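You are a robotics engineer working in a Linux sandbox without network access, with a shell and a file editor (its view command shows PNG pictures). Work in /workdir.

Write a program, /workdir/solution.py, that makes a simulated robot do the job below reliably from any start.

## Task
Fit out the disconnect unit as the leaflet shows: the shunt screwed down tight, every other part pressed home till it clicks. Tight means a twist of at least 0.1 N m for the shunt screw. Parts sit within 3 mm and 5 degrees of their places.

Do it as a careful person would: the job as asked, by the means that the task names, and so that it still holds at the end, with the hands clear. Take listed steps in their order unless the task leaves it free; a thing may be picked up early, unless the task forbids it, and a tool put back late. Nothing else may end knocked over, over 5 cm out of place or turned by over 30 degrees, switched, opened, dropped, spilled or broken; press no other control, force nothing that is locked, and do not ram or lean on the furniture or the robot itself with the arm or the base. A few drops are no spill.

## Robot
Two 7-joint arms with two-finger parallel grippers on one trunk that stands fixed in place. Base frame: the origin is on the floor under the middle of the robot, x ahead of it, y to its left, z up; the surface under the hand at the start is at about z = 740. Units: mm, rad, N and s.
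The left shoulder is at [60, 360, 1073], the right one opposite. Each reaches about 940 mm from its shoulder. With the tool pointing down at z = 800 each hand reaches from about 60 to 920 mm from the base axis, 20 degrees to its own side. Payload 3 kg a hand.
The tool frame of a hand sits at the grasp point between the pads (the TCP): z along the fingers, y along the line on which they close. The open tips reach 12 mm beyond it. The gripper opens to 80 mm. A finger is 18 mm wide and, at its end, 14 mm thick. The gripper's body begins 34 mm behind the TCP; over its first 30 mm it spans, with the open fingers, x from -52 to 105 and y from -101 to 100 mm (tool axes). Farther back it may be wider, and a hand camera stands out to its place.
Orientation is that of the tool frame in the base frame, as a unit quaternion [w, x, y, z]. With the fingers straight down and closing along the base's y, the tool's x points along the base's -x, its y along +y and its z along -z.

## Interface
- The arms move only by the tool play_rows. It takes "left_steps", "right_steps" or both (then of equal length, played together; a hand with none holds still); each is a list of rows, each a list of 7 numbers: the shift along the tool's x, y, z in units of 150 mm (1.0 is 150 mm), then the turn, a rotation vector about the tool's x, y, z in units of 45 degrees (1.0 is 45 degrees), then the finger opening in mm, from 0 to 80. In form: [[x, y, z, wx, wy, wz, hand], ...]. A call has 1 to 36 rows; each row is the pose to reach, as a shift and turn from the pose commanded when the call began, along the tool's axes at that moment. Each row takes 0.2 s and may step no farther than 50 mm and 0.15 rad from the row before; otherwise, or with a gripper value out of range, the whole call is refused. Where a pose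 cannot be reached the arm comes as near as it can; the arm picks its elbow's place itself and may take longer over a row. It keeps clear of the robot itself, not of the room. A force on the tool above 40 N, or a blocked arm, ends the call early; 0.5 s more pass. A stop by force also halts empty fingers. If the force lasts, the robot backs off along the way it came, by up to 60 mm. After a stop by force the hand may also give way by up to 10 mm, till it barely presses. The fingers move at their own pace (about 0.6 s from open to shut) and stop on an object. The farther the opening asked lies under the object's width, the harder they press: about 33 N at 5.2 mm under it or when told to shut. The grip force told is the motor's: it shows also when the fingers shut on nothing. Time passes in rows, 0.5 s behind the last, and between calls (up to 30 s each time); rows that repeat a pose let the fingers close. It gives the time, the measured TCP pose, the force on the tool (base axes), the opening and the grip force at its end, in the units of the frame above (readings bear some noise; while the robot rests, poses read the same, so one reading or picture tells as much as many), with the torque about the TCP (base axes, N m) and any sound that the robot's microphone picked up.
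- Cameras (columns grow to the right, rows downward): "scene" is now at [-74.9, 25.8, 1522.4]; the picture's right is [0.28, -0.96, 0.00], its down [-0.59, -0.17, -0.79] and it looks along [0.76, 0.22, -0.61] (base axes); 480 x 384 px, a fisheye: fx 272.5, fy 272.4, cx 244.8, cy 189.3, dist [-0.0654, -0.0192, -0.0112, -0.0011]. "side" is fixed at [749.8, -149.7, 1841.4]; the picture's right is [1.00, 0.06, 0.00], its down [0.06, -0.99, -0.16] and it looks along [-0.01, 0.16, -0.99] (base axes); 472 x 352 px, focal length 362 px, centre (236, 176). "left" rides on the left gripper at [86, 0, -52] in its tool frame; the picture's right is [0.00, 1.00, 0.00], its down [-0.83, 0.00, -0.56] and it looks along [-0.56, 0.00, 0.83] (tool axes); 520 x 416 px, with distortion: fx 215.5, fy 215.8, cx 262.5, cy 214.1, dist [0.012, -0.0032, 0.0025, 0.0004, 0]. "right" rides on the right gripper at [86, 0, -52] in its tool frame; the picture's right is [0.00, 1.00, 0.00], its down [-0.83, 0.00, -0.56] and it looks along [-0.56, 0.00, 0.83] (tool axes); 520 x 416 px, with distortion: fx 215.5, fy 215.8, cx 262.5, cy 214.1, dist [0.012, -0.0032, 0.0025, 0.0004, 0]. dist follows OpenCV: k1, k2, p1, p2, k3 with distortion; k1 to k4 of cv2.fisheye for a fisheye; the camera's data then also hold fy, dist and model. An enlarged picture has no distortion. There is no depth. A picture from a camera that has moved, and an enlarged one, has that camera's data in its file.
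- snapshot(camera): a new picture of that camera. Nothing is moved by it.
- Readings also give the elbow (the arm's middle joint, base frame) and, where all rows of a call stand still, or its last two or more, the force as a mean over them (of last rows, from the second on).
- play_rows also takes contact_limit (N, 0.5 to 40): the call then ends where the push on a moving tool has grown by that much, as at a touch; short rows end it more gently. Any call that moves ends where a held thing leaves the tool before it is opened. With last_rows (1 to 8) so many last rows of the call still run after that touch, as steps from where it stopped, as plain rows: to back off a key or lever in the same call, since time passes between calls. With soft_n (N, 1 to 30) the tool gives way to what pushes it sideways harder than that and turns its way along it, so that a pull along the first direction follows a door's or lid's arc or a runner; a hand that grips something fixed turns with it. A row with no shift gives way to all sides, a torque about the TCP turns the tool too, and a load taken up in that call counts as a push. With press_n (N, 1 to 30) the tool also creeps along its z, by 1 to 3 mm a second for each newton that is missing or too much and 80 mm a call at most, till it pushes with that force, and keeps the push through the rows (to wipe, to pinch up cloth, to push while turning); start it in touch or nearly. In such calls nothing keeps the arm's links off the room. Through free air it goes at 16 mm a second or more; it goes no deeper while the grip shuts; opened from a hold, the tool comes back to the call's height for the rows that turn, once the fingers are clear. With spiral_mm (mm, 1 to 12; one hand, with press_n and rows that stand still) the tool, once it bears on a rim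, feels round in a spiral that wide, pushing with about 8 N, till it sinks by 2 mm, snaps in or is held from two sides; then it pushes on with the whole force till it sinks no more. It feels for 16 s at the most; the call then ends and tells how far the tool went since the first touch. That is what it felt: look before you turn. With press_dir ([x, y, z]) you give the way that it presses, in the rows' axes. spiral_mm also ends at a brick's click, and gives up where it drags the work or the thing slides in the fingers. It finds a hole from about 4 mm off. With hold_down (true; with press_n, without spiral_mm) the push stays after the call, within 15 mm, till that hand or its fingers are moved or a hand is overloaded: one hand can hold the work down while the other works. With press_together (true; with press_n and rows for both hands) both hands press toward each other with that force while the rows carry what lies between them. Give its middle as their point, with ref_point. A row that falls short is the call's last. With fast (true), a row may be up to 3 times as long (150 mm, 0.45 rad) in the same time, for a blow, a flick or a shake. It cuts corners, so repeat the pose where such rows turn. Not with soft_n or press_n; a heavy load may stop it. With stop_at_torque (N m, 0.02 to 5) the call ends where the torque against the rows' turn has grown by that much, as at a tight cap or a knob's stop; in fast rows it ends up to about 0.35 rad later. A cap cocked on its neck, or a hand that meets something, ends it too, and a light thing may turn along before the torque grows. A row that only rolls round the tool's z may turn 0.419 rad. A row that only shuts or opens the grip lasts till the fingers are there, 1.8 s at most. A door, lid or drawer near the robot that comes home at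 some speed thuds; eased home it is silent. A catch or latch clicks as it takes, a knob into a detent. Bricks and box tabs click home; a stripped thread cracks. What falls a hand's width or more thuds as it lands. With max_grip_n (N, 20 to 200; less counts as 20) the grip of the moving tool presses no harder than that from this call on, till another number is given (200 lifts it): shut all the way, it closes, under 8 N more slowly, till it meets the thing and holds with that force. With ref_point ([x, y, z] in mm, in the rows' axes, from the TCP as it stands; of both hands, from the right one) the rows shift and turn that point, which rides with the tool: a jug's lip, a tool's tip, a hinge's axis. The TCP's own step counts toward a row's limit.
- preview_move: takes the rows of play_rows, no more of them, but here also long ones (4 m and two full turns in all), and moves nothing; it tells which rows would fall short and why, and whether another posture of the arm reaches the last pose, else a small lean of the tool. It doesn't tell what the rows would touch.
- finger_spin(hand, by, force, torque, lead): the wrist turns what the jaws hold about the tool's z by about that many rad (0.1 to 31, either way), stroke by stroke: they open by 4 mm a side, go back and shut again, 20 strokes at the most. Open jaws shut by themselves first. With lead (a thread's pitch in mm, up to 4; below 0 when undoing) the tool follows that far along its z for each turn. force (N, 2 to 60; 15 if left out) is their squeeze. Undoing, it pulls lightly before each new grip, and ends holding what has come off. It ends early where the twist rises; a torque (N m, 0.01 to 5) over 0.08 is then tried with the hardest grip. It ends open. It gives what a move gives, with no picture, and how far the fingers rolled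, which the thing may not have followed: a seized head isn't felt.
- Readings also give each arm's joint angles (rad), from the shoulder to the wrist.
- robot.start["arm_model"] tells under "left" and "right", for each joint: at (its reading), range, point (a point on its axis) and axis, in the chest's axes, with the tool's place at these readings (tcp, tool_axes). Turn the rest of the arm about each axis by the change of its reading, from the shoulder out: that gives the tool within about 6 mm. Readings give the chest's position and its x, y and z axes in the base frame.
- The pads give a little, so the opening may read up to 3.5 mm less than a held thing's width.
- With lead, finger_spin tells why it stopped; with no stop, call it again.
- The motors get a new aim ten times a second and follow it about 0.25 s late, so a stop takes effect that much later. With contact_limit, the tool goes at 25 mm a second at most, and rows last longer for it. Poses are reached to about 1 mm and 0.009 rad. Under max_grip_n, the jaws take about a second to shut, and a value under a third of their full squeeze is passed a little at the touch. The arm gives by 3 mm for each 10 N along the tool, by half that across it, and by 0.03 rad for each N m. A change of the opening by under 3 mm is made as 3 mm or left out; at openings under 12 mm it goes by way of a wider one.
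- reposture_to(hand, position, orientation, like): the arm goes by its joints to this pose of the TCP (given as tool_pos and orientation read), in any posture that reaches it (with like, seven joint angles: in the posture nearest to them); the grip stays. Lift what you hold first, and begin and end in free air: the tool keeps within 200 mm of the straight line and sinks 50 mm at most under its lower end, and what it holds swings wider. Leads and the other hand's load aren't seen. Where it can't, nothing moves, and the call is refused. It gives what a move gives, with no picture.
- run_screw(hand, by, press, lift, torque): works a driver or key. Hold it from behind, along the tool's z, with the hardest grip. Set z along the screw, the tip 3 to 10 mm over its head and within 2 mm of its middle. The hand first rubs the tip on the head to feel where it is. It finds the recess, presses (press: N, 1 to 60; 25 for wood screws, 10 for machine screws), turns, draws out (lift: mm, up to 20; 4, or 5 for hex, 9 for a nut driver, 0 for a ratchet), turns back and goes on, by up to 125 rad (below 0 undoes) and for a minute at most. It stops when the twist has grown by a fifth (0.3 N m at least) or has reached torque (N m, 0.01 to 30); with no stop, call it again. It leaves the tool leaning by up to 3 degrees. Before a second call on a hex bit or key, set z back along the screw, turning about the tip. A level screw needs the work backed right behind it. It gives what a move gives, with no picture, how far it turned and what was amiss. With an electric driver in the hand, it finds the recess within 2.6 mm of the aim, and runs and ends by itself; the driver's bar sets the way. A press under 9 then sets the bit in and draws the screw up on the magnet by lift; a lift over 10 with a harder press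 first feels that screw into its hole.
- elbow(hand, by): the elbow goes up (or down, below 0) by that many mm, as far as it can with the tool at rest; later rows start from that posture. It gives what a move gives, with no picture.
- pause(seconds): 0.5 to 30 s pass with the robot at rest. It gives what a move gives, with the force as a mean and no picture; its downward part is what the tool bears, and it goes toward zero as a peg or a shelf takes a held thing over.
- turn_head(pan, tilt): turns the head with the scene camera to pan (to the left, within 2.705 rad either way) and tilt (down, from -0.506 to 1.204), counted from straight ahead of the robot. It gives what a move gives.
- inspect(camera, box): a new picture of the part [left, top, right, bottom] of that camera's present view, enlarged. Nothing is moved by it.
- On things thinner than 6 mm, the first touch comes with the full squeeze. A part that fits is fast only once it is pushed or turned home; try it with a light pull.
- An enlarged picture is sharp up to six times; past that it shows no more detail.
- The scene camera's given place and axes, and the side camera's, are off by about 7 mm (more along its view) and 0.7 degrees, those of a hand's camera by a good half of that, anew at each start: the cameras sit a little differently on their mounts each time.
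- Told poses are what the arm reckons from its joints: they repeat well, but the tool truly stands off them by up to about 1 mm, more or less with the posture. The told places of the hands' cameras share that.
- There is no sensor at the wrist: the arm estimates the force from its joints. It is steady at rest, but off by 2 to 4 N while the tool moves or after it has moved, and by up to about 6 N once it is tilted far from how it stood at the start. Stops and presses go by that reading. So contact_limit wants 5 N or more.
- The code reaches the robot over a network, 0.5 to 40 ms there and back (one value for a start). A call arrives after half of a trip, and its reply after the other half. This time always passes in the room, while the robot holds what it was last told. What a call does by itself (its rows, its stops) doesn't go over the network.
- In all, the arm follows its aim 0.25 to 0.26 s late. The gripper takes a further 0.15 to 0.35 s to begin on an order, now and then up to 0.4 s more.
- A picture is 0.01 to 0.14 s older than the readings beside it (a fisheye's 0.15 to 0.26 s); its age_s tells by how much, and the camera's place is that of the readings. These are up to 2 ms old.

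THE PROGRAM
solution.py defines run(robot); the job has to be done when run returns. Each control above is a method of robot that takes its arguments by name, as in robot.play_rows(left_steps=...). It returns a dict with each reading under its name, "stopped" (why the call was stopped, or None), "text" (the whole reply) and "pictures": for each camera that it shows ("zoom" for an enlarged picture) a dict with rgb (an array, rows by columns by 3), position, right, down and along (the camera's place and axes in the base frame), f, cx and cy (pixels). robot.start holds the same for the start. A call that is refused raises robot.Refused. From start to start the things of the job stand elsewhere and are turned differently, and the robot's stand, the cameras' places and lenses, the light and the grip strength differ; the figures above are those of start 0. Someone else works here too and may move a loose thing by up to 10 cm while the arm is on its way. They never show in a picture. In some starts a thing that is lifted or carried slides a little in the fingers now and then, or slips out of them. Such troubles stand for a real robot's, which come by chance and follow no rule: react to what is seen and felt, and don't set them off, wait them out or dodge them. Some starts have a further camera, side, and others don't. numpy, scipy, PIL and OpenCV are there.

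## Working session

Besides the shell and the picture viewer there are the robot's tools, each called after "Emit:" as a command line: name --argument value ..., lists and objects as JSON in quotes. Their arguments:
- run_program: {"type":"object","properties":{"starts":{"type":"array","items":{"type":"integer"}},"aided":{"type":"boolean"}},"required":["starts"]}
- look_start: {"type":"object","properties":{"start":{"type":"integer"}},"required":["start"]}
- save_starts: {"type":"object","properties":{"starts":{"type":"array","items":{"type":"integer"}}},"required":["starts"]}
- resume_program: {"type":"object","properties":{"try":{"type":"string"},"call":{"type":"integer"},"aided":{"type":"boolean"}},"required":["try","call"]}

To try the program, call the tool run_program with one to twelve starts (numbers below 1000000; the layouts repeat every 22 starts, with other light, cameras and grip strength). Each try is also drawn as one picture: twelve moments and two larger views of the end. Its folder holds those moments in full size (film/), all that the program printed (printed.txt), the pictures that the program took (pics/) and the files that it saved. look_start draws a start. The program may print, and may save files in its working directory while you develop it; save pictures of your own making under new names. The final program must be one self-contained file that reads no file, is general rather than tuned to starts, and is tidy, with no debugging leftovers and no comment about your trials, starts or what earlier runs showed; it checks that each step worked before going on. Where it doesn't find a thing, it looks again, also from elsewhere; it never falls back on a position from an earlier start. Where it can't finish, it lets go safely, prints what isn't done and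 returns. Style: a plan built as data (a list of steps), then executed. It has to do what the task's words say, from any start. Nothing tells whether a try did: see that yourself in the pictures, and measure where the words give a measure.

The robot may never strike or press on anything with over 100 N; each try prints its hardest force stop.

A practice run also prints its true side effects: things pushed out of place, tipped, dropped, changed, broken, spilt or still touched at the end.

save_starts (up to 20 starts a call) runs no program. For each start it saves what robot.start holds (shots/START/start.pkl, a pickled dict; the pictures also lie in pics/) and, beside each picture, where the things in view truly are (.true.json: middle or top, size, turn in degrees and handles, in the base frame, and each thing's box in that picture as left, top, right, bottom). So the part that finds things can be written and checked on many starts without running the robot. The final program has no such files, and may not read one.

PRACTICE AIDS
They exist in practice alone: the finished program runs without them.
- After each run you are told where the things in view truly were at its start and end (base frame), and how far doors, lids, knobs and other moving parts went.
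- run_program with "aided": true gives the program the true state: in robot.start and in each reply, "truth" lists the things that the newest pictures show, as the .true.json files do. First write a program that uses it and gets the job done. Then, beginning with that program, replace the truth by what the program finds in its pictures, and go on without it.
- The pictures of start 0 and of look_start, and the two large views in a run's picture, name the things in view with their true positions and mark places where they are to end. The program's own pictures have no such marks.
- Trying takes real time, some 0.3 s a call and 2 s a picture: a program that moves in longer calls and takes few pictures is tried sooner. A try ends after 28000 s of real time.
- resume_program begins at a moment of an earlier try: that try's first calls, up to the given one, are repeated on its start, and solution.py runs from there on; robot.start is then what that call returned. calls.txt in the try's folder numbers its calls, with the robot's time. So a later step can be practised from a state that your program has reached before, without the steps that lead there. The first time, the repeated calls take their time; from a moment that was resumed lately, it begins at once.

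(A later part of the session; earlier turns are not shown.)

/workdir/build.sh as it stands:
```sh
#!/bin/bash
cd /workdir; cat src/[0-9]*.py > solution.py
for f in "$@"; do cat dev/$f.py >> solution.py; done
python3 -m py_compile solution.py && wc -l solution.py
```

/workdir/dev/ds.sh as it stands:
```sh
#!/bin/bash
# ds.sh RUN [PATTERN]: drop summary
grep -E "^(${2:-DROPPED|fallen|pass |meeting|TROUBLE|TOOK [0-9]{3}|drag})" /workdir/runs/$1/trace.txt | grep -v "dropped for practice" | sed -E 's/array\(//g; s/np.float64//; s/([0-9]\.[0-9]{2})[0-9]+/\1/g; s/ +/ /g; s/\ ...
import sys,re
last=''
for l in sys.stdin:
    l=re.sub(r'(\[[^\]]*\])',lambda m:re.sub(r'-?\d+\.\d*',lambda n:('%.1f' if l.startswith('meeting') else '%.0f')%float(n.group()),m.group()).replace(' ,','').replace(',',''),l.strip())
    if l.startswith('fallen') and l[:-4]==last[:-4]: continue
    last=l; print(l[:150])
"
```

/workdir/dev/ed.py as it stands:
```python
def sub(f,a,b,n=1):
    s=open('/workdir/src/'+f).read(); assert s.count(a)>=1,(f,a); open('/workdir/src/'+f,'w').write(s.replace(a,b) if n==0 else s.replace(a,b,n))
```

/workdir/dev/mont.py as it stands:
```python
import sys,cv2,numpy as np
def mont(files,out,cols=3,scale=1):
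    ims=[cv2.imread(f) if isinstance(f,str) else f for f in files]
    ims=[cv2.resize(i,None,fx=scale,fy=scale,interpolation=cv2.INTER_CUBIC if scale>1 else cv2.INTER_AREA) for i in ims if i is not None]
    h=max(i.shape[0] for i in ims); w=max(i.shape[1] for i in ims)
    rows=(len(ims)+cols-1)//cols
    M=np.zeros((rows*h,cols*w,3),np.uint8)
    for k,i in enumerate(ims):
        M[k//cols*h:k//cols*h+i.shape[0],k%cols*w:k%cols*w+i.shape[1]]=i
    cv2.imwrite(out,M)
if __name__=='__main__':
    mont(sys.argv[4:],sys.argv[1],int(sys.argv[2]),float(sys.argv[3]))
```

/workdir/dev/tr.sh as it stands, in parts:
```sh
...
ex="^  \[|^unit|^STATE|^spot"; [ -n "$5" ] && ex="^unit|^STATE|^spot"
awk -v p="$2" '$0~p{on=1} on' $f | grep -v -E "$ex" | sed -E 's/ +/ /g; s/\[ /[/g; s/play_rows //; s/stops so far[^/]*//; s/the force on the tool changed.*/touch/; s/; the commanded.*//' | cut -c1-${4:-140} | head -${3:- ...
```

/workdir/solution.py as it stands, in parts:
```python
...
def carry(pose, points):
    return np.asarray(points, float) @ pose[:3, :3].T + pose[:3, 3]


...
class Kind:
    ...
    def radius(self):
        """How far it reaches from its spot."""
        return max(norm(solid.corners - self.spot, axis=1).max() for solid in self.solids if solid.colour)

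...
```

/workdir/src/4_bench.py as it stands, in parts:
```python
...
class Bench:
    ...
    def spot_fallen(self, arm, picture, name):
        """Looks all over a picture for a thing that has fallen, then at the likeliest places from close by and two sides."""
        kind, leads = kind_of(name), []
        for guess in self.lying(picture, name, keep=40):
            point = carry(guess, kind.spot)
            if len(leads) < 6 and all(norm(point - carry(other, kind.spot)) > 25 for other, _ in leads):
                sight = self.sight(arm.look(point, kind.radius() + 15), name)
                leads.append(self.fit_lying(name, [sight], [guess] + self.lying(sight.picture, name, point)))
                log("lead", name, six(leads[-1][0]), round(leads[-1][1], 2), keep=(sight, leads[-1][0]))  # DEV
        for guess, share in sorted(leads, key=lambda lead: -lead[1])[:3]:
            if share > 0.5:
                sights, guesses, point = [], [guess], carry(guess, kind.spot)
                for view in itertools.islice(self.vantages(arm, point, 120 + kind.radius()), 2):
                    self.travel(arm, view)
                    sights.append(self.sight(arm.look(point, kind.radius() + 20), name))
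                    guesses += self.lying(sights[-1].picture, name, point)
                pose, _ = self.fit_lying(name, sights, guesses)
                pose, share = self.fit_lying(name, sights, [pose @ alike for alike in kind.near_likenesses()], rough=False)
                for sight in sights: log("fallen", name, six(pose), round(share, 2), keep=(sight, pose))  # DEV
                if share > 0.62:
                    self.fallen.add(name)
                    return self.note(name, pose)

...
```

```bash
cd /workdir && python3 - <<'E'
import sys; sys.path.insert(0,'dev')
from ed import sub
sub('4_bench.py','''            point = carry(guess, kind.spot)
            if len(leads) < 6 and all(norm(point - carry(other, kind.spot)) > 25 for other, _ in leads):
''','''            point = carry(guess, kind.spot)
            apart = (norm(point - carry(other, kind.spot)) > 25 + kind.radius() * (share > 0.75) for other, share in leads)
            if len(leads) < 6 and all(apart):
''')
E
cat > final.sh <<'E'
#!/bin/bash
# builds solution.py without the development lines
cd /workdir; python3 - <<'PY'
import glob,re
parts=[''.join(l for l in open(f) if not l.rstrip().endswith('# DEV')).strip('\n') for f in sorted(glob.glob('src/[0-9]*.py'))]
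open('solution.py','w').write('\n\n\n'.join(parts)+'\n')
PY
python3 -m py_compile solution.py && wc -l solution.py; grep -n -E "log\(|DEV|spy|on_trouble|save_state" solution.py
E
chmod +x final.sh; ./final.sh; cat dev/drops.txt; echo 3 > dev/seed.txt; ./build.sh draw h snap t8
```

```text
1708 solution.py
shunt,screw 2,resistor,cartridge fuse,white relay,orange relay,blue fuse,red fuse,cover,service plug
1831 solution.py
```

Emit:
run_program --starts '[203,204,205,208]' --aided true

```text
start 203: the program ran to its end; ended at 2050 s after 764 calls; force stops 0; side effects: none; picture: runs/037_start203/film.png
truly, at the start (base frame, mm): copper shunt middle [808.0, -282.0, 750.0], turned -95.0 degrees; shunt screw middle [676.0, -356.0, 762.0], turned -99.0 degrees; shunt screw middle [671.0, -385.0, 762.0], turned -99.0 degrees; cartridge fuse middle [686.0, -294.0, 771.0], turned -99.0 degrees; precharge resistor middle [637.0, 184.0, 761.0], turned -93.0 degrees; precharge relay middle [646.0, 369.0, 765.0], turned -93.0 degrees; heater relay middle [644.0, 319.0, 765.0], turned -93.0 degrees; large blade fuse middle [641.0, 271.0, 763.0], turned -93.0 degrees; large blade fuse middle [640.0, 238.0, 763.0], turned -93.0 degrees; clear cover middle [795.0, 301.0, 776.0], turned -77.0 degrees; service plug middle [663.0, -431.0, 771.0], turned -99.0 degrees; relay holder middle [641.0, 271.0, 749.0], turned -93.0 degrees; fuse holder middle [676.0, -356.0, 755.0], turned -99.0 degrees; electric cross screwdriver middle [957.0, -360.0, 899.0], turned -91.0 degrees; way bar (green end pushed in: it drives in; red: o middle [952.0, -360.0, 848.0], slid to 5.0 (shut -5.0, open 5.0)
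truly, at the end (base frame, mm): copper shunt middle [733.0, -55.0, 798.0], turned -90.0 degrees; cartridge fuse middle [632.0, -195.0, 771.0], turned -85.0 degrees; precharge resistor middle [683.0, 440.0, 747.0], turned -90.0 degrees; precharge relay middle [800.0, 38.0, 796.0], turned -90.0 degrees; heater relay middle [800.0, -9.0, 796.0], turned -90.0 degrees; large blade fuse middle [742.0, 42.0, 793.0], turned -90.0 degrees; large blade fuse middle [742.0, 12.0, 793.0], turned -90.0 degrees; clear cover middle [770.0, -50.0, 806.0], turned -90.0 degrees; service plug middle [770.0, -134.0, 826.0], turned 89.0 degrees; electric cross screwdriver middle [957.0, -360.0, 899.0], turned -91.0 degrees; fuse holder middle [634.0, -274.0, 755.0], turned -88.0 degrees; relay holder middle [641.0, 271.0, 749.0], turned -93.0 degrees; way bar (green end pushed in: it drives in; red: o middle [952.0, -360.0, 848.0], slid to 5.0 (shut -5.0, open 5.0); electric cross screwdriver shaft middle [958.0, -360.0, 795.0], turned to -0.0 degrees (shut 0.0, open 360.0)
truly, parts that move: way bar (green end pushed in: it drives in; red: o slides from -5 (shut) to 5 (open) mm: 5 at the start, 5 to 5 on the way, 5 at the end; electric cross screwdriver shaft turns from 0 (shut) to 360 (open) degrees: -0 at the start, -0 to -0 on the way, -0 at the end
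lay the shunt in its nest: dropped for practice
stand the second screw in the shunt: dropped for practice
stand the second screw in the shunt: the screw 2 could not be picked up
stand the second screw in the shunt: the screw 2 could not be picked up
press the resistor home: dropped for practice
press the resistor home: no hand can get at the resistor
press the resistor home: the resistor can't be passed to the right hand
press the cartridge fuse home: dropped for practice
press the cartridge fuse home: the cartridge fuse could not be picked up
press the cartridge fuse home: the cartridge fuse could not be picked up
press the white relay home: dropped for practice
press the orange relay home: dropped for practice
press the blue fuse home: dropped for practice
press the red fuse home: dropped for practice
press the cover home: dropped for practice
press the service plug home: dropped for practice
FAILED ['stand the second screw in the shunt', 'press the resistor home', 'press the cartridge fuse home']

start 204: the program ran to its end; ended at 2447 s after 817 calls; force stops 0; side effects: none; picture: runs/037_start204/film.png
truly, at the start (base frame, mm): copper shunt middle [850.0, -256.0, 750.0], turned -92.0 degrees; shunt screw middle [682.0, -349.0, 762.0], turned -95.0 degrees; shunt screw middle [680.0, -379.0, 762.0], turned -95.0 degrees; cartridge fuse middle [688.0, -288.0, 771.0], turned -95.0 degrees; precharge resistor middle [607.0, 78.0, 761.0], turned -122.0 degrees; precharge relay middle [706.0, 235.0, 765.0], turned -122.0 degrees; heater relay middle [680.0, 193.0, 765.0], turned -122.0 degrees; large blade fuse middle [654.0, 152.0, 763.0], turned -122.0 degrees; large blade fuse middle [636.0, 123.0, 763.0], turned -122.0 degrees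; clear cover middle [849.0, 289.0, 776.0], turned -81.0 degrees; service plug middle [676.0, -425.0, 771.0], turned -95.0 degrees; relay holder middle [654.0, 152.0, 749.0], turned -122.0 degrees; fuse holder middle [682.0, -349.0, 755.0], turned -95.0 degrees; electric cross screwdriver middle [935.0, -354.0, 899.0], turned -94.0 degrees; way bar (green end pushed in: it drives in; red: o middle [930.0, -354.0, 848.0], slid to 5.0 (shut -5.0, open 5.0); electric cross screwdriver shaft middle [935.0, -354.0, 795.0], turned to -0.0 degrees (shut 0.0, open 360.0)
truly, at the end (base frame, mm): copper shunt middle [733.0, -55.0, 798.0], turned 90.0 degrees; cartridge fuse middle [770.0, -60.0, 793.0], turned 90.0 degrees; precharge resistor middle [807.0, -75.0, 790.0], turned 90.0 degrees; precharge relay middle [800.0, 38.0, 796.0], turned -90.0 degrees; heater relay middle [800.0, -8.0, 796.0], turned -89.0 degrees; large blade fuse middle [740.0, 360.0, 753.0], turned -180.0 degrees; large blade fuse middle [744.0, 359.0, 744.0], turned -180.0 degrees; clear cover middle [770.0, -50.0, 806.0], turned -90.0 degrees; service plug middle [769.0, -134.0, 826.0], turned 90.0 degrees; electric cross screwdriver middle [935.0, -354.0, 899.0], turned -94.0 degrees; fuse holder middle [682.0, -349.0, 755.0], turned -95.0 degrees; way bar (green end pushed in: it drives in; red: o middle [930.0, -354.0, 848.0], slid to 5.0 (shut -5.0, open 5.0); electric cross screwdriver shaft middle [935.0, -354.0, 795.0], turned to -0.0 degrees (shut 0.0, open 360.0); tool block middle [936.0, -354.0, 775.0], turned -94.0 degrees
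truly, parts that move: way bar (green end pushed in: it drives in; red: o slides from -5 (shut) to 5 (open) mm: 5 at the start, 5 to 5 on the way, 5 at the end; electric cross screwdriver shaft turns from 0 (shut) to 360 (open) degrees: -0 at the start, -0 to -0 on the way, -0 at the end
lay the shunt in its nest: dropped for practice
stand the second screw in the shunt: dropped for practice
press the resistor home: dropped for practice
press the cartridge fuse home: dropped for practice
press the white relay home: dropped for practice
press the orange relay home: the left arm was stopped: stopped in row 6 (left hand): the held thing left the tool; the commanded pose is now the measured one
press the blue fuse home: dropped for practice
press the blue fuse home: the blue fuse can't be passed to the right hand
press the blue fuse home: the blue fuse can't be passed to the right hand
press the red fuse home: dropped for practice
press the red fuse home: the red fuse can't be passed to the right hand
press the red fuse home: the red fuse can't be passed to the right hand
press the cover home: dropped for practice
press the service plug home: dropped for practice
FAILED ['press the blue fuse home', 'press the red fuse home']

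start 205: the program ran to its end; ended at 2868 s after 925 calls; force stops 1, the hardest at 40 N; side effects: none; picture: runs/037_start205/film.png
truly, at the start (base frame, mm): copper shunt middle [899.0, -178.0, 750.0], turned -75.0 degrees; shunt screw middle [658.0, -235.0, 762.0], turned -64.0 degrees; shunt screw middle [671.0, -262.0, 762.0], turned -64.0 degrees; cartridge fuse middle [631.0, -179.0, 771.0], turned -64.0 degrees; precharge resistor middle [716.0, 184.0, 761.0], turned -86.0 degrees; precharge relay middle [702.0, 370.0, 765.0], turned -86.0 degrees; heater relay middle [706.0, 320.0, 765.0], turned -86.0 degrees; large blade fuse middle [710.0, 272.0, 763.0], turned -86.0 degrees; large blade fuse middle [712.0, 238.0, 763.0], turned -86.0 degrees; clear cover middle [843.0, 243.0, 776.0], turned -80.0 degrees; service plug middle [691.0, -303.0, 771.0], turned -64.0 degrees; fuse holder middle [658.0, -235.0, 755.0], turned -64.0 degrees; electric cross screwdriver middle [873.0, -377.0, 899.0], turned -97.0 degrees; relay holder middle [710.0, 272.0, 749.0], turned -86.0 degrees; way bar (green end pushed in: it drives in; red: o middle [868.0, -377.0, 848.0], slid to 5.0 (shut -5.0, open 5.0)
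truly, at the end (base frame, mm): copper shunt middle [941.0, -164.0, 750.0], turned -112.0 degrees; shunt screw middle [733.0, -29.0, 796.0], turned 150.0 degrees; shunt screw middle [733.0, -81.0, 796.0], turned -94.0 degrees; cartridge fuse middle [770.0, -60.0, 793.0], turned 90.0 degrees; precharge resistor middle [807.0, -75.0, 790.0], turned 90.0 degrees; precharge relay middle [800.0, 38.0, 796.0], turned -90.0 degrees; heater relay middle [800.0, -8.0, 796.0], turned -90.0 degrees; large blade fuse middle [737.0, 116.0, 744.0], turned 111.0 degrees; large blade fuse middle [742.0, 12.0, 793.0], turned 90.0 degrees; clear cover middle [770.0, -50.0, 806.0], turned -90.0 degrees; service plug middle [818.0, -280.0, 768.0], turned -90.0 degrees; electric cross screwdriver middle [873.0, -377.0, 899.0], turned -97.0 degrees; way bar (green end pushed in: it drives in; red: o middle [868.0, -377.0, 848.0], slid to 5.0 (shut -5.0, open 5.0); electric cross screwdriver shaft middle [873.0, -377.0, 795.0], turned to -0.0 degrees (shut 0.0, open 360.0); relay holder middle [699.0, 281.0, 749.0], turned -90.0 degrees; tool block middle [874.0, -377.0, 775.0], turned -97.0 degrees
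truly, parts that move: way bar (green end pushed in: it drives in; red: o slides from -5 (shut) to 5 (open) mm: 5 at the start, 5 to 5 on the way, 5 at the end; electric cross screwdriver shaft turns from 0 (shut) to 360 (open) degrees: -0 at the start, -0 to -0 on the way, -0 at the end
lay the shunt in its nest: dropped for practice
lay the shunt in its nest: no hand can get at the shunt
lay the shunt in its nest: no hand can get at the shunt
stand the second screw in the shunt: dropped for practice
press the resistor home: dropped for practice
press the cartridge fuse home: dropped for practice
press the white relay home: dropped for practice
press the orange relay home: dropped for practice
press the blue fuse home: dropped for practice
press the red fuse home: dropped for practice
press the red fuse home: the red fuse could not be picked up
press the red fuse home: the red fuse could not be picked up
press the cover home: dropped for practice
press the service plug home: dropped for practice
press the service plug home: the service plug can't be passed to the left hand
press the service plug home: the service plug can't be passed to the left hand
FAILED ['lay the shunt in its nest', 'press the red fuse home', 'press the service plug home']

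start 208: the program ran to its end; ended at 2281 s after 759 calls; force stops 4, the hardest at 40 N; side effects: none; picture: runs/037_start208/film.png
truly, at the start (base frame, mm): copper shunt middle [795.0, -303.0, 750.0], turned -111.0 degrees; shunt screw middle [631.0, -255.0, 762.0], turned -58.0 degrees; shunt screw middle [647.0, -280.0, 762.0], turned -58.0 degrees; cartridge fuse middle [599.0, -202.0, 771.0], turned -58.0 degrees; precharge resistor middle [636.0, 60.0, 761.0], turned -97.0 degrees; precharge relay middle [659.0, 244.0, 765.0], turned -97.0 degrees; heater relay middle [652.0, 195.0, 765.0], turned -97.0 degrees; large blade fuse middle [647.0, 147.0, 763.0], turned -97.0 degrees; large blade fuse middle [642.0, 113.0, 763.0], turned -97.0 degrees; clear cover middle [787.0, 316.0, 776.0], turned -83.0 degrees; service plug middle [672.0, -319.0, 771.0], turned -58.0 degrees; fuse holder middle [631.0, -255.0, 755.0], turned -58.0 degrees; relay holder middle [647.0, 147.0, 749.0], turned -97.0 degrees; electric cross screwdriver middle [944.0, -364.0, 899.0], turned -121.0 degrees; way bar (green end pushed in: it drives in; red: o middle [940.0, -362.0, 848.0], slid to 5.0 (shut -5.0, open 5.0)
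truly, at the end (base frame, mm): 
truly, parts that move: way bar (green end pushed in: it drives in; red: o slides from -5 (shut) to 5 (open) mm: 5 at the start, 5 to 5 on the way, 5 at the end; electric cross screwdriver shaft turns from 0 (shut) to 360 (open) degrees: -0 at the start, -0 to -0 on the way, -0 at the end
lay the shunt in its nest: dropped for practice
stand the second screw in the shunt: dropped for practice
press the resistor home: dropped for practice
press the resistor home: the resistor can't be passed to the right hand
press the resistor home: the resistor can't be passed to the right hand
press the cartridge fuse home: dropped for practice
press the cartridge fuse home: the cartridge fuse could not be picked up
press the cartridge fuse home: the cartridge fuse could not be picked up
press the white relay home: dropped for practice
press the white relay home: no hand can get at the white relay
press the white relay home: no hand can get at the white relay
press the orange relay home: dropped for practice
press the blue fuse home: dropped for practice
press the blue fuse home: the left arm fell short of its goal
press the blue fuse home: the left arm fell short of its goal
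press the red fuse home: dropped for practice
press the red fuse home: the red fuse can't be passed to the right hand
press the red fuse home: the red fuse can't be passed to the right hand
press the cover home: dropped for practice
press the service plug home: dropped for practice
FAILED ['press the resistor home', 'press the cartridge fuse home', 'press the white relay home', 'press the blue fuse home', 'press the red fuse home']
```

```bash
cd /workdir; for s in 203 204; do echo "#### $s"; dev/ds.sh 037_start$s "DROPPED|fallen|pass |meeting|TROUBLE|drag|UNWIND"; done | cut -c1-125
```

```text
#### 203
UNWIND left [2 -0 -2 2 -0 1 -1] [651 450 1090 -0 180 -90]
UNWIND left [2 -1 -2 2 -1 1 -1] [650 450 1091 -0 180 -90]
DROPPED shunt [782 -204 812 0 0 -119]
fallen shunt [785 -242 750 -8 125 65] 0.94 k004
DROPPED screw 2 [696 -244 834 -1 -0 27]
fallen screw 2 [708 -277 769 -13 -140 108] 1.0 k018
drag [715 -288 786 -0 -174 120 ] ((28.19), np.float64(10.26)) 3.32
fallen screw 2 [736 -264 769 -16 134 57] 0.96 k024
TROUBLE 3 the screw 2 could not be picked up call 219
TROUBLE 4 the screw 2 could not be picked up call 254
DROPPED resistor [790 -52 868 0 -0 -89]
fallen resistor [753 -13 792 -48 -94 127] 0.9 k039
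TROUBLE 6 no hand can get at the resistor call 280
fallen resistor [754 -13 794 -44 -96 130] 0.83 k042
pass resistor left [-0 -14 2 -1 -76 -91] None
TROUBLE 7 the resistor can't be passed to the right hand call 299
DROPPED cartridge fuse [726 -232 839 0 0 -142]
fallen cartridge fuse [717 -267 772 86 -0 -106] 0.94 k054
drag [697 -283 784 0 174 165 ] ((-99.58), np.float64(83.56)) 6.57
fallen cartridge fuse [632 -195 772 1 -0 -87] 0.92 k063
TROUBLE 9 the cartridge fuse could not be picked up call 386
TROUBLE 10 the cartridge fuse could not be picked up call 423
DROPPED white relay [789 14 844 -0 -0 -128 ]
fallen white relay [717 167 756 -0 -91 -92] 0.95 k081
pass white relay left [15 -0 -5 -1 -60 -0] ([1 0 22 -0 -153 0 ]), 28, (8.50))
UNWIND left [1 0 -1 2 0 1 -2] [650 451 1089 0 180 -90 ]
meeting right white relay [-0.2 -0.0 0.0 -0.3 0.2 0.2] 1.0 k086
DROPPED orange relay [664 328 835 -0 -0 -93]
fallen orange relay [650 358 771 -1 -0 -92] 0.99 k092
DROPPED blue fuse [671 167 843 -0 0 -123]
fallen blue fuse [650 185 764 -0 92 -122] 0.97 k101
pass blue fuse left [-9 -0 -4 -0 80 0] ([-0 -0 15 0 180 90]), 9, (1.70))
meeting right blue fuse [0.6 -0.3 -0.0 -0.2 -0.8 0.1] 0.92 k106
DROPPED red fuse [686 169 845 -0 0 -125]
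fallen red fuse [725 173 747 1 90 53] 0.96 k113
pass red fuse left [-9 -0 -5 -0 80 0] ([0 0 17 0 174 -90 ]), 9, (2.30))
meeting right red fuse [0.7 -0.6 0.5 0.7 0.0 0.3] 0.93 k118
UNWIND left [1 1 -2 2 1 2 -2] [650 450 1089 -0 180 -90]
DROPPED cover [782 91 870 0 -0 -54]
fallen cover [778 88 779 -39 0 -43] 0.86 k124
DROPPED service plug [743 -178 885 -0 0 -126 ]
fallen service plug [707 -289 756 2 72 -29] 0.68 k138
#### 204
DROPPED shunt [775 -129 874 -0 -0 -120]
fallen shunt [742 -258 760 0 180 -60] 0.79 k006
pass shunt right [-0 -0 1 0 1 -90 ] ([-0 -0 21 0 174 90 ]), 26, (2.36))
meeting left shunt [0.0 -0.3 -0.8 -1.4 -0.4 -0.0] 0.94 k011
DROPPED screw 2 [714 -157 857 0 -0 -25]
fallen screw 2 [767 -215 746 -74 -10 -63] 0.88 k022
drag [774 -225 763 -0 -174 105 ] ((-50.0), np.float64(6.12e-15)) 5.22
fallen screw 2 [757 -206 747 -72 -34 -96] 0.69 k027
pass screw 2 right [3 -11 -12 -0 100 105 ] ([-0 0 10 -0 168 -75 ]), 11, (5.24))
meeting left screw 2 [-0.8 0.1 0.0 0.5 -0.2 0.1] 0.98 k032
UNWIND right [-1 1 1 2 -1 1 -1] [650 -451 1091 -0 180 90]
DROPPED resistor [742 -25 880 0 -0 -125]
fallen resistor [756 -171 771 32 31 180] 0.0 k042
fallen resistor [625 -228 754 -0 -180 161] 0.98 k044
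pass resistor left [-2 -0 -1 0 21 -0] ([-0 -0 15 0 177 90 ]), 50, (10.19))
meeting right resistor [1.1 0.7 -0.3 0.0 0.3 0.1] 0.96 k050
DROPPED cartridge fuse [757 -94 887 -0 -0 -65]
fallen cartridge fuse [737 -222 743 0 178 89] 0.63 k061
drag [739 -249 762 -0 -174 120 ] ((5.20), np.float64(-29.54)) 3.10
fallen cartridge fuse [741 -251 748 -13 1 89] 0.91 k070
drag [735 -272 768 0 156 180 ] ((5.20), np.float64(-29.54)) 3.43
fallen cartridge fuse [744 -280 748 -14 0 88] 0.92 k079
DROPPED white relay [722 121 840 0 0 -104]
fallen white relay [814 63 758 87 3 176] 0.58 k093
fallen white relay [884 153 755 -1 -90 75] 0.94 k098
drag [882 138 782 0 -150 -165 ] ((-46.98), np.float64(-17.10)) 5.03
fallen white relay [836 137 755 -0 -90 75] 0.93 k104
drag [835 123 782 0 -156 -150 ] ((-90.0), np.float64(1.10e-14)) 3.03
fallen white relay [747 137 755 -0 -91 75] 0.93 k111
pass white relay left [5 0 2 -0 69 -180] ([-0 -1 20 -0 -165 -90 ]), 28, (2.75))
meeting right white relay [-1.2 0.3 -0.9 0.3 -0.7 0.0 ] 0.94 k116
TROUBLE 6 the left arm was stopped: stopped in row 6 (left hand): the held thing left the tool call 497
fallen orange relay [722 158 755 30 -111 33 ] 0.91 k124
pass orange relay left [-0 18 1 0 81 -90] ([-0 -1 22 -0 -156 -90 ]), 28, (14.06))
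meeting right orange relay [-0.9 -1.3 -0.8 -0.2 0.5 0.1] 0.95 k129
UNWIND left [-1 0 1 2 -0 1 -2] [659 454 1085 0 179 -91]
DROPPED blue fuse [703 52 837 -0 -0 -122 ]
fallen blue fuse [684 82 745 2 89 -99 ] 0.77 k137
drag [686 67 762 0 -162 150 ] ((-25.00), np.float64(-43.30)) 4.36
fallen blue fuse [659 40 745 1 90 -100 ] 0.84 k143
drag [661 23 762 -0 -162 135 ] ((-22.57), np.float64(-128.02)) 4.25
fallen blue fuse [636 -87 746 0 89 -100] 0.92 k149
pass blue fuse left [-12 -0 6 -0 110 0] None
TROUBLE 8 the blue fuse can't be passed to the right hand call 618
pass blue fuse left [-12 -0 6 -0 109 0 ] None
TROUBLE 9 the blue fuse can't be passed to the right hand call 622
DROPPED red fuse [715 74 827 -0 -0 -108]
fallen red fuse [675 93 746 1 89 -100] 0.81 k158
drag [675 74 762 0 168 -75 ] ((-45.00), np.float64(-77.94)) 3.82
fallen red fuse [631 16 745 1 89 -100 ] 0.82 k163
drag [634 -2 762 -0 168 -45 ] ((-15.00), np.float64(-25.98)) 4.34
fallen red fuse [616 -10 746 2 90 -100 ] 0.86 k168
pass red fuse left [-8 -0 -2 -0 88 -0 ] None
TROUBLE 11 the red fuse can't be passed to the right hand call 694
pass red fuse left [-8 -0 -3 -0 88 0 ] None
TROUBLE 12 the red fuse can't be passed to the right hand call 697
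DROPPED cover [816 154 858 0 -0 -97]
fallen cover [838 199 745 0 -2 -96] 0.78 k176
fallen cover [867 248 741 0 0 -95] 0.8 k180
UNWIND left [-0 0 0 2 -0 1 -2] [651 449 1095 -0 -179 -90]
DROPPED service plug [762 -157 901 0 0 -123]
fallen service plug [765 -305 758 -0 88 -80] 0.77 k192
```

```bash
cd /workdir && for s in 205 208; do echo "#### $s"; dev/ds.sh 037_start$s "DROPPED|fallen|pass |meeting|TROUBLE|drag|UNWIND"; done | cut -c1-125; grep -h -B1 -A1 "force" runs/037_start20[58]/trace.txt | grep -E "40|rose|force on" | grep -v contact_limit | cut -c1-250 | head
```

```text
#### 205
DROPPED shunt [803 -108 865 -0 0 -76]
fallen shunt [941 -164 741 -0 0 -111] 0.99 k008
TROUBLE 2 no hand can get at the shunt call 68
fallen shunt [941 -164 740 -0 0 -111] 0.98 k016
TROUBLE 3 no hand can get at the shunt call 82
DROPPED screw 2 [684 -164 827 0 -0 -2]
fallen screw 2 [667 -156 746 -75 5 -94] 0.93 k028
drag [670 -157 762 0 180 30 ] ((-22.57), np.float64(128.02)) 5.30
fallen screw 2 [658 -135 746 -76 -1 -61 ] 0.88 k037
pass screw 2 right [-0 -4 10 0 105 92] ([3 1 -17 -0 50 -165 ]), 6, (5.53))
meeting left screw 2 [-0.4 0.7 -0.1 -0.0 -0.1 0.0] 1.0 k042
UNWIND right [-2 -0 2 2 0 1 -2] [651 -450 1090 -0 -180 90]
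pass screw 2 left [3 1 -17 0 51 -165] ([0 -0 10 0 180 105 ]), 11, (2.03))
meeting right screw 2 [-0.5 0.3 0.5 0.2 0.1 -0.1] 0.93 k045
DROPPED resistor [770 29 849 -0 -0 -79]
fallen resistor [762 181 748 86 -9 86] 0.83 k052
pass resistor left [-0 12 1 0 67 -90] ([0 0 17 -0 -171 0 ]), 14, (7.61))
meeting right resistor [-0.6 -0.4 -0.1 -0.2 1.4 0.7] 0.88 k057
UNWIND left [1 0 -1 2 0 1 -2] [648 450 1090 0 -180 -90 ]
DROPPED cartridge fuse [690 -129 856 -0 -0 -94]
fallen cartridge fuse [681 -94 749 0 -179 77] 0.96 k068
drag [680 -115 769 0 -156 165 ] ((-64.99), np.float64(112.58)) 3.24
fallen cartridge fuse [615 18 748 -1 138 77] 0.94 k077
drag [633 34 765 -0 -174 165 ] ((5.20), np.float64(-29.54)) 3.24
fallen cartridge fuse [612 18 748 -76 2 82] 0.93 k086
drag [601 42 761 -0 -174 -15 ] ((5.20), np.float64(-29.54)) 6.66
fallen cartridge fuse [622 13 748 -4 0 75] 0.93 k095
DROPPED white relay [746 179 828 0 0 -95]
fallen white relay [759 173 755 -42 -101 -162] 0.92 k105
pass white relay left [-0 -18 -2 -0 -70 -90] ([-0 -1 20 -0 -165 -90 ]), 28, (4.87))
UNWIND left [1 0 -1 2 0 1 -2] [650 451 1090 0 180 -90]
meeting right white relay [-0.1 -0.4 0.3 -0.1 -0.2 0.1] 1.0 k110
DROPPED orange relay [777 114 825 -0 0 -99]
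fallen orange relay [774 157 755 -27 -32 -99] 0.84 k117
drag [781 164 791 -0 -132 -135 ] ((-5.20), np.float64(-29.54)) 5.17
fallen orange relay [760 121 754 -28 -31 -99] 0.97 k122
drag [774 135 788 -0 -174 -135 ] ((-130.0), np.float64(1.59e-14)) 4.05
fallen orange relay [701 94 755 0 -91 -23] 0.93 k127
pass orange relay left [1 0 17 0 122 -180 ] ([-0 -9 -1 -0 60 90 ]), 28, (11.31))
meeting right orange relay [-0.1 -0.2 0.5 0.9 -1.0 -0.1 ] 0.84 k132
UNWIND left [-1 0 1 2 -0 1 -2] [648 451 1090 -0 180 -90]
pass orange relay right [0 -8 -1 -0 59 90] ([-1 0 18 0 -156 180 ]), 28, (5.81))
meeting left orange relay [-1.0 0.5 -0.3 -0.7 0.6 0.1] 0.97 k135
DROPPED blue fuse [725 103 829 0 -0 -113]
fallen blue fuse [725 103 745 -0 92 63] 0.93 k143
drag [734 112 762 -0 -156 150 ] ((-84.57), np.float64(30.78)) 3.91
fallen blue fuse [641 133 746 -1 91 63] 0.87 k148
pass blue fuse left [-10 -0 -4 -0 81 -0] ([0 0 17 0 180 -90]), 9, (1.80))
meeting right blue fuse [0.7 -0.3 0.4 0.4 0.0 0.1] 0.92 k153
UNWIND left [1 1 -2 2 1 2 -2] [648 451 1089 0 180 -90]
DROPPED red fuse [703 252 826 0 -0 -118]
fallen red fuse [762 239 746 1 90 109 ] 0.76 k160
drag [762 251 763 0 -156 180 ] ((15.62), np.float64(-88.63)) 4.25
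fallen red fuse [777 150 745 -0 -91 -71] 0.9 k164
drag [778 163 762 -0 -162 180 ] ((-15.62), np.float64(88.63)) 6.29
fallen red fuse [762 239 745 -1 91 109] 0.91 k168
drag [762 252 763 0 -156 -165 ] ((8.68), np.float64(-49.24)) 4.06
fallen red fuse [772 190 746 -1 89 109] 0.97 k172
drag [771 203 763 0 -156 -165 ] ((-8.68), np.float64(49.24)) 4.43
fallen red fuse [763 239 746 1 90 109] 0.89 k176
drag [763 251 764 0 -156 180 ] ((8.68), np.float64(-49.24)) 4.21
fallen red fuse [772 189 746 -1 89 109] 0.98 k180
drag [771 202 764 0 -156 -165 ] ((-8.68), np.float64(49.24)) 4.51
TROUBLE 11 the red fuse could not be picked up call 739
fallen red fuse [762 238 746 0 90 109] 0.81 k184
drag [762 252 763 0 -156 -165 ] ((8.68), np.float64(-49.24)) 4.23
fallen red fuse [771 188 746 0 90 109] 0.83 k188
drag [771 202 763 0 -156 -165 ] ((-8.68), np.float64(49.24)) 4.27
fallen red fuse [763 236 745 0 90 109] 0.75 k192
drag [763 250 763 0 -156 -165 ] ((-5.20), np.float64(29.54)) 4.24
fallen red fuse [755 264 746 -0 91 111] 0.91 k196
drag [755 277 763 0 -162 -165 ] ((5.20), np.float64(-29.54)) 4.11
fallen red fuse [760 234 746 1 90 111] 0.92 k200
drag [759 246 764 0 -156 180 ] ((15.62), np.float64(-88.63)) 4.16
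fallen red fuse [776 144 745 -0 91 111 ] 0.89 k204
drag [777 155 762 -0 -162 165 ] ((-38.30), np.float64(-32.13)) 8.62
TROUBLE 12 the red fuse could not be picked up call 830
DROPPED cover [828 170 872 0 -0 -89]
fallen cover [833 200 745 -0 -2 -81] 0.92 k209
DROPPED service plug [702 -282 845 1 -0 -46]
fallen service plug [759 -236 769 -88 18 -49] 0.83 k217
pass service plug right [-0 -11 -24 0 -51 -90 ] ([0 1 27 -0 -147 90 ]), 13, (5.65))
TROUBLE 15 the service plug can't be passed to the left hand call 910
pass service plug right [0 -12 -24 1 -51 -90] ([0 1 27 -0 -147 90 ]), 13, (5.65))
TROUBLE 16 the service plug can't be passed to the left hand call 917
#### 208
DROPPED shunt [782 -258 815 -0 0 -151]
fallen shunt [793 -296 741 0 -0 21] 0.91 k005
DROPPED screw 2 [732 -38 866 0 -0 -8]
fallen screw 2 [673 -73 747 -74 9 -119] 0.98 k022
drag [681 -73 766 0 -150 165 ] ((-50.0), np.float64(6.12e-15)) 5.24
fallen screw 2 [619 -65 746 -72 -19 -131] 0.89 k031
drag [622 -73 765 -0 -156 120 ] ((5.20), np.float64(-29.54)) 5.18
fallen screw 2 [618 -62 746 -74 -9 -130 ] 0.98 k040
pass screw 2 right [0 -11 -10 0 110 90 ] ([0 1 10 0 -153 90 ]), 11, (14.51))
meeting left screw 2 [-0.2 0.8 0.2 0.0 0.1 0.1] 1.0 k045
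UNWIND right [1 1 -1 2 1 1 -2] [652 -450 1090 0 180 90]
DROPPED resistor [722 -7 857 -0 -0 -108 ]
fallen resistor [684 21 748 -82 -1 69] 0.71 k052
pass resistor left [-1 -5 14 -0 -100 -90] None
TROUBLE 4 the resistor can't be passed to the right hand call 239
pass resistor left [-1 -6 14 -0 -99 -90] None
TROUBLE 5 the resistor can't be passed to the right hand call 242
DROPPED cartridge fuse [679 -137 836 -0 -0 -66]
fallen cartridge fuse [650 -160 748 -6 -0 -65 ] 0.93 k065
fallen cartridge fuse [611 -72 748 -82 1 116] 0.94 k074
drag [607 -98 761 -0 -174 30 ] ((5.20), np.float64(-29.54)) 7.01
fallen cartridge fuse [612 -72 748 1 137 -63 ] 0.94 k083
drag [612 -49 767 0 156 30 ] ((5.20), np.float64(-29.54)) 3.27
fallen cartridge fuse [602 -86 749 3 -136 117] 0.94 k092
drag [610 -105 768 0 156 30 ] ((15.00), np.float64(-25.98)) 3.26
fallen cartridge fuse [622 -94 749 -1 -139 126] 0.93 k101
drag [645 -103 767 0 168 30 ] ((-5.20), np.float64(-29.54)) 3.49
fallen cartridge fuse [612 -103 749 0 138 -76] 0.92 k110
drag [629 -120 767 0 -168 -165 ] ((5.20), np.float64(29.54)) 3.19
TROUBLE 7 the cartridge fuse could not be picked up call 377
fallen cartridge fuse [609 -104 748 -0 179 -77] 0.95 k119
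drag [621 -122 767 0 -174 -165 ] ((8.68), np.float64(49.24)) 3.20
fallen cartridge fuse [596 -101 749 3 137 -72] 0.94 k128
drag [615 -116 766 0 -174 -165 ] ((22.98), np.float64(-19.28)) 3.26
fallen cartridge fuse [595 -101 749 0 -138 -76] 0.93 k137
drag [604 -77 766 0 -174 -165 ] ((22.98), np.float64(-19.28)) 3.18
fallen cartridge fuse [593 -101 748 -86 -6 -82] 0.94 k146
drag [613 -117 760 0 -174 -165 ] ((22.98), np.float64(-19.28)) 6.49
fallen cartridge fuse [593 -101 748 -85 -2 -78] 0.94 k155
drag [612 -117 761 0 -174 -165 ] ((22.98), np.float64(-19.28)) 6.02
fallen cartridge fuse [592 -102 748 2 137 -74] 0.94 k164
drag [602 -78 765 0 -174 -165 ] ((22.98), np.float64(-19.28)) 3.17
TROUBLE 8 the cartridge fuse could not be picked up call 494
UNWIND right [-1 0 1 2 -0 1 -2] [649 -451 1090 -0 -180 90]
DROPPED white relay [800 -9 865 0 -0 -87]
fallen white relay [778 -2 798 -20 96 -148] 0.88 k170
TROUBLE 10 no hand can get at the white relay call 521
fallen white relay [778 -2 798 -20 96 -148] 0.88 k174
TROUBLE 11 no hand can get at the white relay call 533
DROPPED orange relay [757 101 839 0 -0 -97 ]
fallen orange relay [736 126 752 -0 -1 -97] 0.97 k179
DROPPED blue fuse [685 69 839 0 -0 -130 ]
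fallen blue fuse [675 36 760 -0 -179 17] 0.99 k188
TROUBLE 14 the left arm fell short of its goal call 608
TROUBLE 15 the left arm fell short of its goal call 617
DROPPED red fuse [720 66 838 -0 0 -129]
fallen red fuse [712 113 746 -1 90 113] 0.97 k195
pass red fuse left [-8 0 -1 0 -91 180] None
TROUBLE 17 the red fuse can't be passed to the right hand call 652
pass red fuse left [-8 0 -1 0 -91 180] None
TROUBLE 18 the red fuse can't be passed to the right hand call 655
DROPPED cover [771 -40 883 -0 0 -83]
fallen cover [762 16 773 9 -6 -88] 0.87 k203
DROPPED service plug [767 -140 900 -0 -0 -67]
fallen service plug [758 -230 758 -2 71 -55] 0.71 k212
UNWIND right [-1 0 1 2 -0 1 -2] [652 -450 1094 0 -180 90]
  [132] 408.9 play_rows r  p[670.7, -155.8, 768.1] F[-0.6, -0.5, -0.8] o0.0 g25.1 
drag [ 633.31   34.5   764.92   -0.   -174.    165.  ] (np.float64(5.209445330007899), np.float64(-29.544232590366242)) 3.2406229832311815
  [317] 860.0 play_rows l {'press_n': 8, 'press_dir': [-0.28, -0.05, 0.96]} p[631.9, 32.8, 753.0] F[-0.3, -1.0, 1.6] o0.0 g0.2 stops so far: 1, the hardest at 40 N / stopped in row 8 (left hand): the force on the tool passed its limit at 40 N (the re
  [318] 861.7 play_rows l {'press_n': 2, 'press_dir': [-0.27, -0.05, 0.96]} p[631.9, 33.0, 753.0] F[-1.0, 0.5, 3.4] o0.0 g0.0 stops so far: 1, the hardest at 40 N
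  [370] 994.1 play_rows r  p[769.9, -59.2, 812.6] F[0.2, -1.3, 0.0] o12.7 g36.3 stops so far: 1, the hardest at 40 N
  [434] 1202.8 play_rows r  p[799.1, -8.1, 823.3] F[-1.1, 2.0, -0.5] o27.5 g35.8 stops so far: 1, the hardest at 40 N
  [547] 1703.6 play_rows l  p[800.0, 38.9, 822.7] F[0.8, -2.4, 0.0] o27.5 g36.1 hardest press of base, trunk or arm so far: 42 N / stops so far: 2, the hardest at 40 N
  [583] 1809.3 play_rows l  p[734.7, 112.2, 769.6] F[1.0, 0.0, 0.3] o0.0 g25.5 hardest press of base, trunk or arm so far: 42 N / stops so far: 2, the hardest at 40 N
  [626] 1917.5 play_rows r  p[740.7, 11.8, 819.6] F[-0.1, 2.2, -2.1] o8.4 g35.8 hardest press of base, trunk or arm so far: 42 N / stops so far: 2, the hardest at 40 N
  [869] 2752.7 play_rows l  p[770.8, -45.7, 884.8] F[0.9, -1.1, -2.4] o14.0 g36.0 hardest press of base, trunk or arm so far: 42 N / stops so far: 2, the hardest at 40 N
```

```bash
cd /workdir && f=runs/037_start205/trace.txt; n=$(grep -n -m1 "hardest press" $f | cut -d: -f1); sed -n "$((n-7)),$((n+1))p" $f | sed -E 's/ +/ /g; s/stops so far[^/]*//' | cut -c1-260; echo ----; grep -E "stopped in row.*limit at" runs/037_start20[58]/trace.txt | sed -E 's/ +/ /g; s/stops so far[^/]*//' | cut -c1-210; echo ---- screw; sed -n '/^fallen screw 2.*k024/,/^TROUBLE 3/p' runs/037_start203/trace.txt | sed -E 's/ +/ /g; s/; the commanded.*//' | cut -c1-190 | head -24; echo --- plug;  sed -n '/^pass service plug/,/^TROUBLE/p' runs/037_start205/trace.txt | sed -E 's/ +/ /g' | cut -c1-200 | head -8; echo --- blue; sed -n '/^fallen blue fuse/,/^TROUBLE/p' runs/037_start208/trace.txt | sed -E 's/ +/ /g; s/stops so far[^/]*//' | cut -c1-250 | head -12
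```

```text
joints left [ 0.38 0.21 0.29 1.81 -0.42 0.83 -2.24]
 [530] 1675.4 play_rows l p[641.7, -25.9, 1050.8] F[-1.1, 0.5, 1.8] o36.7 g0.0 
meeting left orange relay [-1.01 0.46 -0.32 -0.71 0.61 0.13] 0.97 k135
 [532] 1676.3 play_rows l p[644.8, -24.6, 1040.1] F[-0.2, -0.7, 1.0] o36.7 g0.1 
 [533] 1678.7 play_rows l {'contact_limit': 10} p[658.4, -25.7, 1008.0] F[0.5, -1.7, -2.0] o36.7 g0.1 
 [534] 1680.0 play_rows l p[658.5, -25.5, 1008.0] F[0.7, -0.3, -2.5] o27.5 g36.1 
 [535] 1681.1 play_rows r p[660.2, -33.9, 990.2] F[1.8, 6.1, -1.1] o36.5 g0.1 
 [536] 1683.2 play_rows r p[657.6, -89.8, 962.8] F[1.4, 5.9, -1.7] o36.5 g0.0 the right wrist leant on something, up to 43 N / hardest press of base, trunk or arm so far: 42 N / / stopped in row 8 (right hand): the arm was blocked (hand on something outside); 
 [537] 1687.5 play_rows r p[651.0, -450.9, 1089.2] F[0.7, 3.5, -1.8] o36.5 g0.0 the right wrist leant on something, up to 14 N / hardest press of base, trunk or arm so far: 42 N / 
----
runs/037_start205/trace.txt: [317] 860.0 play_rows l {'press_n': 8, 'press_dir': [-0.28, -0.05, 0.96]} p[631.9, 32.8, 753.0] F[-0.3, -1.0, 1.6] o0.0 g0.2 / stopped in row 8 (left hand): the force on the tool pa
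runs/037_start208/trace.txt: [374] 969.3 play_rows r {'press_n': 8, 'press_dir': [-0.39, 0.02, 0.92]} p[629.1, -108.5, 754.1] F[-0.4, -1.2, 0.8] o1.4 g4.2 / stopped in row 10 (right hand): the force on the tool
runs/037_start208/trace.txt: [396] 1034.2 play_rows r {'press_n': 8, 'press_dir': [-0.28, 0.03, 0.96]} p[626.7, -80.1, 753.2] F[0.4, 0.3, -0.2] o9.9 g0.9 / stopped in row 15 (right hand): the force on the tool 
runs/037_start208/trace.txt: [415] 1093.5 play_rows r {'press_n': 8, 'press_dir': [-0.29, 0.03, 0.96]} p[620.2, -122.1, 753.4] F[-0.3, -1.2, 1.4] o7.6 g2.8 / stopped in row 9 (right hand): the force on the tool
runs/037_start208/trace.txt: [473] 1276.5 play_rows r {'press_n': 8, 'press_dir': [-0.3, 0.02, 0.95]} p[616.0, -121.5, 753.1] F[-0.1, 2.1, 1.2] o5.7 g3.4 / stopped in row 9 (right hand): the force on the tool p
---- screw
fallen screw 2 [ 736.07 -263.82 769.47 -16.33 133.85 57.05] 0.96 k024
fallen screw 2 [ 736.07 -263.82 769.47 -16.33 133.85 57.05] 0.96 k025
 [195] 371.6 play_rows r p[724.2, -261.0, 820.1] F[-1.8, 2.2, -1.5] o15.6 g0.1 
joints right [ 0.26 0.88 -0.23 1.38 0.42 1.23 0.11]
measured screw 2 [-0.27 0.31 -0.73 -0.83 -0.16 -0.05] 0.89 k026
seen screw 2 [-0.27 0.31 -0.73 -0.83 -0.16 -0.05] tool [ 723.11 -261.15 776.14 1.73 -159.42 -13.97] 6
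 [197] 372.5 play_rows r p[724.3, -260.4, 800.5] F[-1.3, 1.4, -1.4] o15.6 g0.0 
 [198] 374.1 play_rows r {'contact_limit': 10} p[724.3, -261.3, 791.8] F[-2.1, 0.4, -0.8] o15.6 g0.5 stopped in row 6 (right hand): the force on the tool changed by as much as was asked
 [199] 375.0 play_rows r p[723.3, -261.0, 836.4] F[-1.9, 0.6, -1.5] o15.6 g0.1 
 [200] 405.6 play_rows r p[721.4, -259.5, 820.8] F[0.2, 1.2, -0.7] o15.6 g0.0 
joints right [ 0.44 0.66 -0.25 1.97 0.47 0.18 0.08]
measured screw 2 [ 1.44 0.87 -1.9 0.13 0.31 0.12] 0.66 k027
seen screw 2 [ 1.44 0.87 -1.9 0.13 0.31 0.12] tool [ 719.42 -261.6 775.8 1.69 159.95 -14.31] 6
 [202] 406.4 play_rows r p[719.0, -261.4, 800.8] F[0.2, 2.8, -0.1] o15.6 g0.0 
 [203] 407.9 play_rows r {'contact_limit': 10} p[718.9, -261.3, 794.3] F[1.0, 1.0, 1.7] o15.6 g0.2 stopped in row 5 (right hand): the force on the tool changed by as much as was asked
 [204] 408.8 play_rows r p[718.8, -261.6, 838.7] F[0.8, 0.2, -1.2] o15.6 g0.0 
 [205] 432.9 play_rows r p[718.7, -261.1, 820.1] F[-0.2, 0.2, -0.5] o15.6 g0.0 
joints right [ 0.42 0.66 -0.23 1.98 0.47 0.17 0.09]
measured screw 2 [ 0.2 0.09 -0.09 0.12 0.43 0.22] 0.66 k028
seen screw 2 [ 0.2 0.09 -0.09 0.12 0.43 0.22] tool [ 719.28 -261.64 775.7 1.71 159.89 -14.79] 6
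 [207] 433.8 play_rows r p[719.0, -261.8, 800.6] F[0.9, 0.2, -0.8] o15.6 g0.0 
 [208] 435.2 play_rows r {'contact_limit': 10} p[719.8, -260.9, 794.5] F[0.7, -0.6, -0.1] o15.6 g0.1 stopped in row 5 (right hand): the force on the tool changed by as much as was asked
 [209] 436.1 play_rows r p[718.5, -260.7, 838.9] F[0.4, 1.3, -1.3] o15.6 g0.1 
 [210] 461.4 play_rows r p[718.9, -262.1, 820.2] F[0.7, 1.8, -0.6] o15.6 g0.0 
--- plug
pass service plug right [ -0.08 -11.44 -24.21 0.32 -50.98 -89.9 ] (array([ 0. , 1.09, 26.68, -0. , -147. , 90. ]), 13, np.float64(5.652062765697232))
preview right [ 678.46 -48.52 941.75 -0.02 -130.98 -44.64] right hand would fall short: row 15, 16, 17, 18, 19, 20, 21 (row 15: joint 2, 7 at its end (1 is at the shoulder); short by 2.0 mm and 1.955 
preview right [ 678.37 -48.61 941.75 0.18 -130.98 -44.9 ] right hand would fall short: row 15, 16, 17, 18, 19, 20, 21 (row 15: joint 2, 7 at its end (1 is at the shoulder); short by 2.0 mm and 1.955 r
preview right [ 659.96 -55.17 892.71 0.06 -110.98 -89.65] right hand would fall short: row 18, 19, 20, 21, 22, 23, 24, 25, 26, 27, 28, 29, 30 (row 18: joint 5, 6 at its end (1 is at the shoulder); sho
preview right [ 659.89 -55.17 892.7 0.23 -110.98 -89.9 ] right hand would fall short: row 18, 19, 20, 21, 22, 23, 24, 25, 26, 27, 28, 29, 30 (row 18: joint 5, 6 at its end (1 is at the shoulder); shor
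TROUBLE 15 the service plug can't be passed to the left hand at ['press_home', 'fetch', 'pass_on'] call 910
pass service plug right [ 0.02 -11.66 -24.29 0.54 -51.22 -89.88] (array([ 0. , 1.09, 26.68, -0. , -147. , 90. ]), 13, np.float64(5.652062765697232))
preview right [ 678.54 -48.52 941.85 -0.01 -131.22 -44.41] right hand would fall short: row 15, 16, 17, 18, 19, 20, 21 (row 15: joint 2, 7 at its end (1 is at the shoulder); short by 2.0 mm and 1.955 
--- blue
fallen blue fuse [ 674.81 35.94 760.27 -0. -179.46 17.09] 0.99 k188
fallen blue fuse [ 674.81 35.94 760.27 -0. -179.46 17.09] 0.99 k189
 [604] 1905.2 play_rows l p[666.0, 40.4, 817.1] F[-0.4, -0.1, -0.2] o0.0 g29.7 
joints left [ 0.38 0.8 0.14 1.53 -0.17 0.92 -0.2 ]
measured blue fuse [-0.1 0.09 0.58 0.67 -0.3 0.18] 0.94 k190
 [606] 1906.3 play_rows l p[666.9, 40.0, 781.7] F[-0.7, -0.7, 11.1] o0.0 g29.6 
 [607] 1907.0 play_rows l p[666.8, 39.9, 781.2] F[-0.3, -0.4, 17.8] o0.0 g29.7 
 [608] 1907.7 play_rows l p[667.0, 40.0, 781.1] F[-0.5, -1.0, 23.7] o0.0 g29.5 
TROUBLE 14 the left arm fell short of its goal at ['press_home', 'fetch', 'pick', 'drag', 'move'] call 608
```

```bash
cd /workdir && python3 dev/mont.py view/m.png 3 0.6 runs/037_start203/k0{18,24,26,39,54,63}.jpg runs/037_start205/k160.jpg runs/037_start208/k{170,188}.jpg; grep -E "^(measured|spot|seen)" runs/037_start203/trace.txt | grep -E "cartridge|screw 1" | sed -E 's/ +/ /g' | cut -c1-130 | head -12
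```

```text
spot cartridge fuse [ 689.59 -293.05 771.19 80.89] 0.99
spot cartridge fuse [ 689.51 -291.39 770.78 165.41] 0.11
spot screw 1 [ 674.59 -383.64 765.96 -0.27] 1.0
measured screw 1 [-3.83 -0.9 0.2 0. 0. -0.2 ] 0.95 k010
seen screw 1 [-3.83 -0.9 0.2 0. 0. -0.2 ] tool [ 670.79 -384.42 774.7 0. -177. 74.53] 11
measured cartridge fuse [-8.41 0.62 0.15 0. 0.01 -3.57] 0.3 k046
spot cartridge fuse [ 712.79 -283.24 772.03 76.67] 0.98
spot cartridge fuse [ 713.12 -281.42 770.77 166.79] 0.13
measured cartridge fuse [-0.68 -0.41 0.58 0. -0.01 0.02] 0.99 k047
seen cartridge fuse [-0.68 -0.41 0.58 0. -0.01 0.02] tool [ 712.54 -282.48 776.58 -0. -179.99 76.69] 14
measured cartridge fuse [ 0.24 -0.51 -0.3 0.03 0.45 0.65] 0.99 k056
measured cartridge fuse [ 0.33 -0.03 0.41 -0.11 0.09 0.06] 0.97 k065
```

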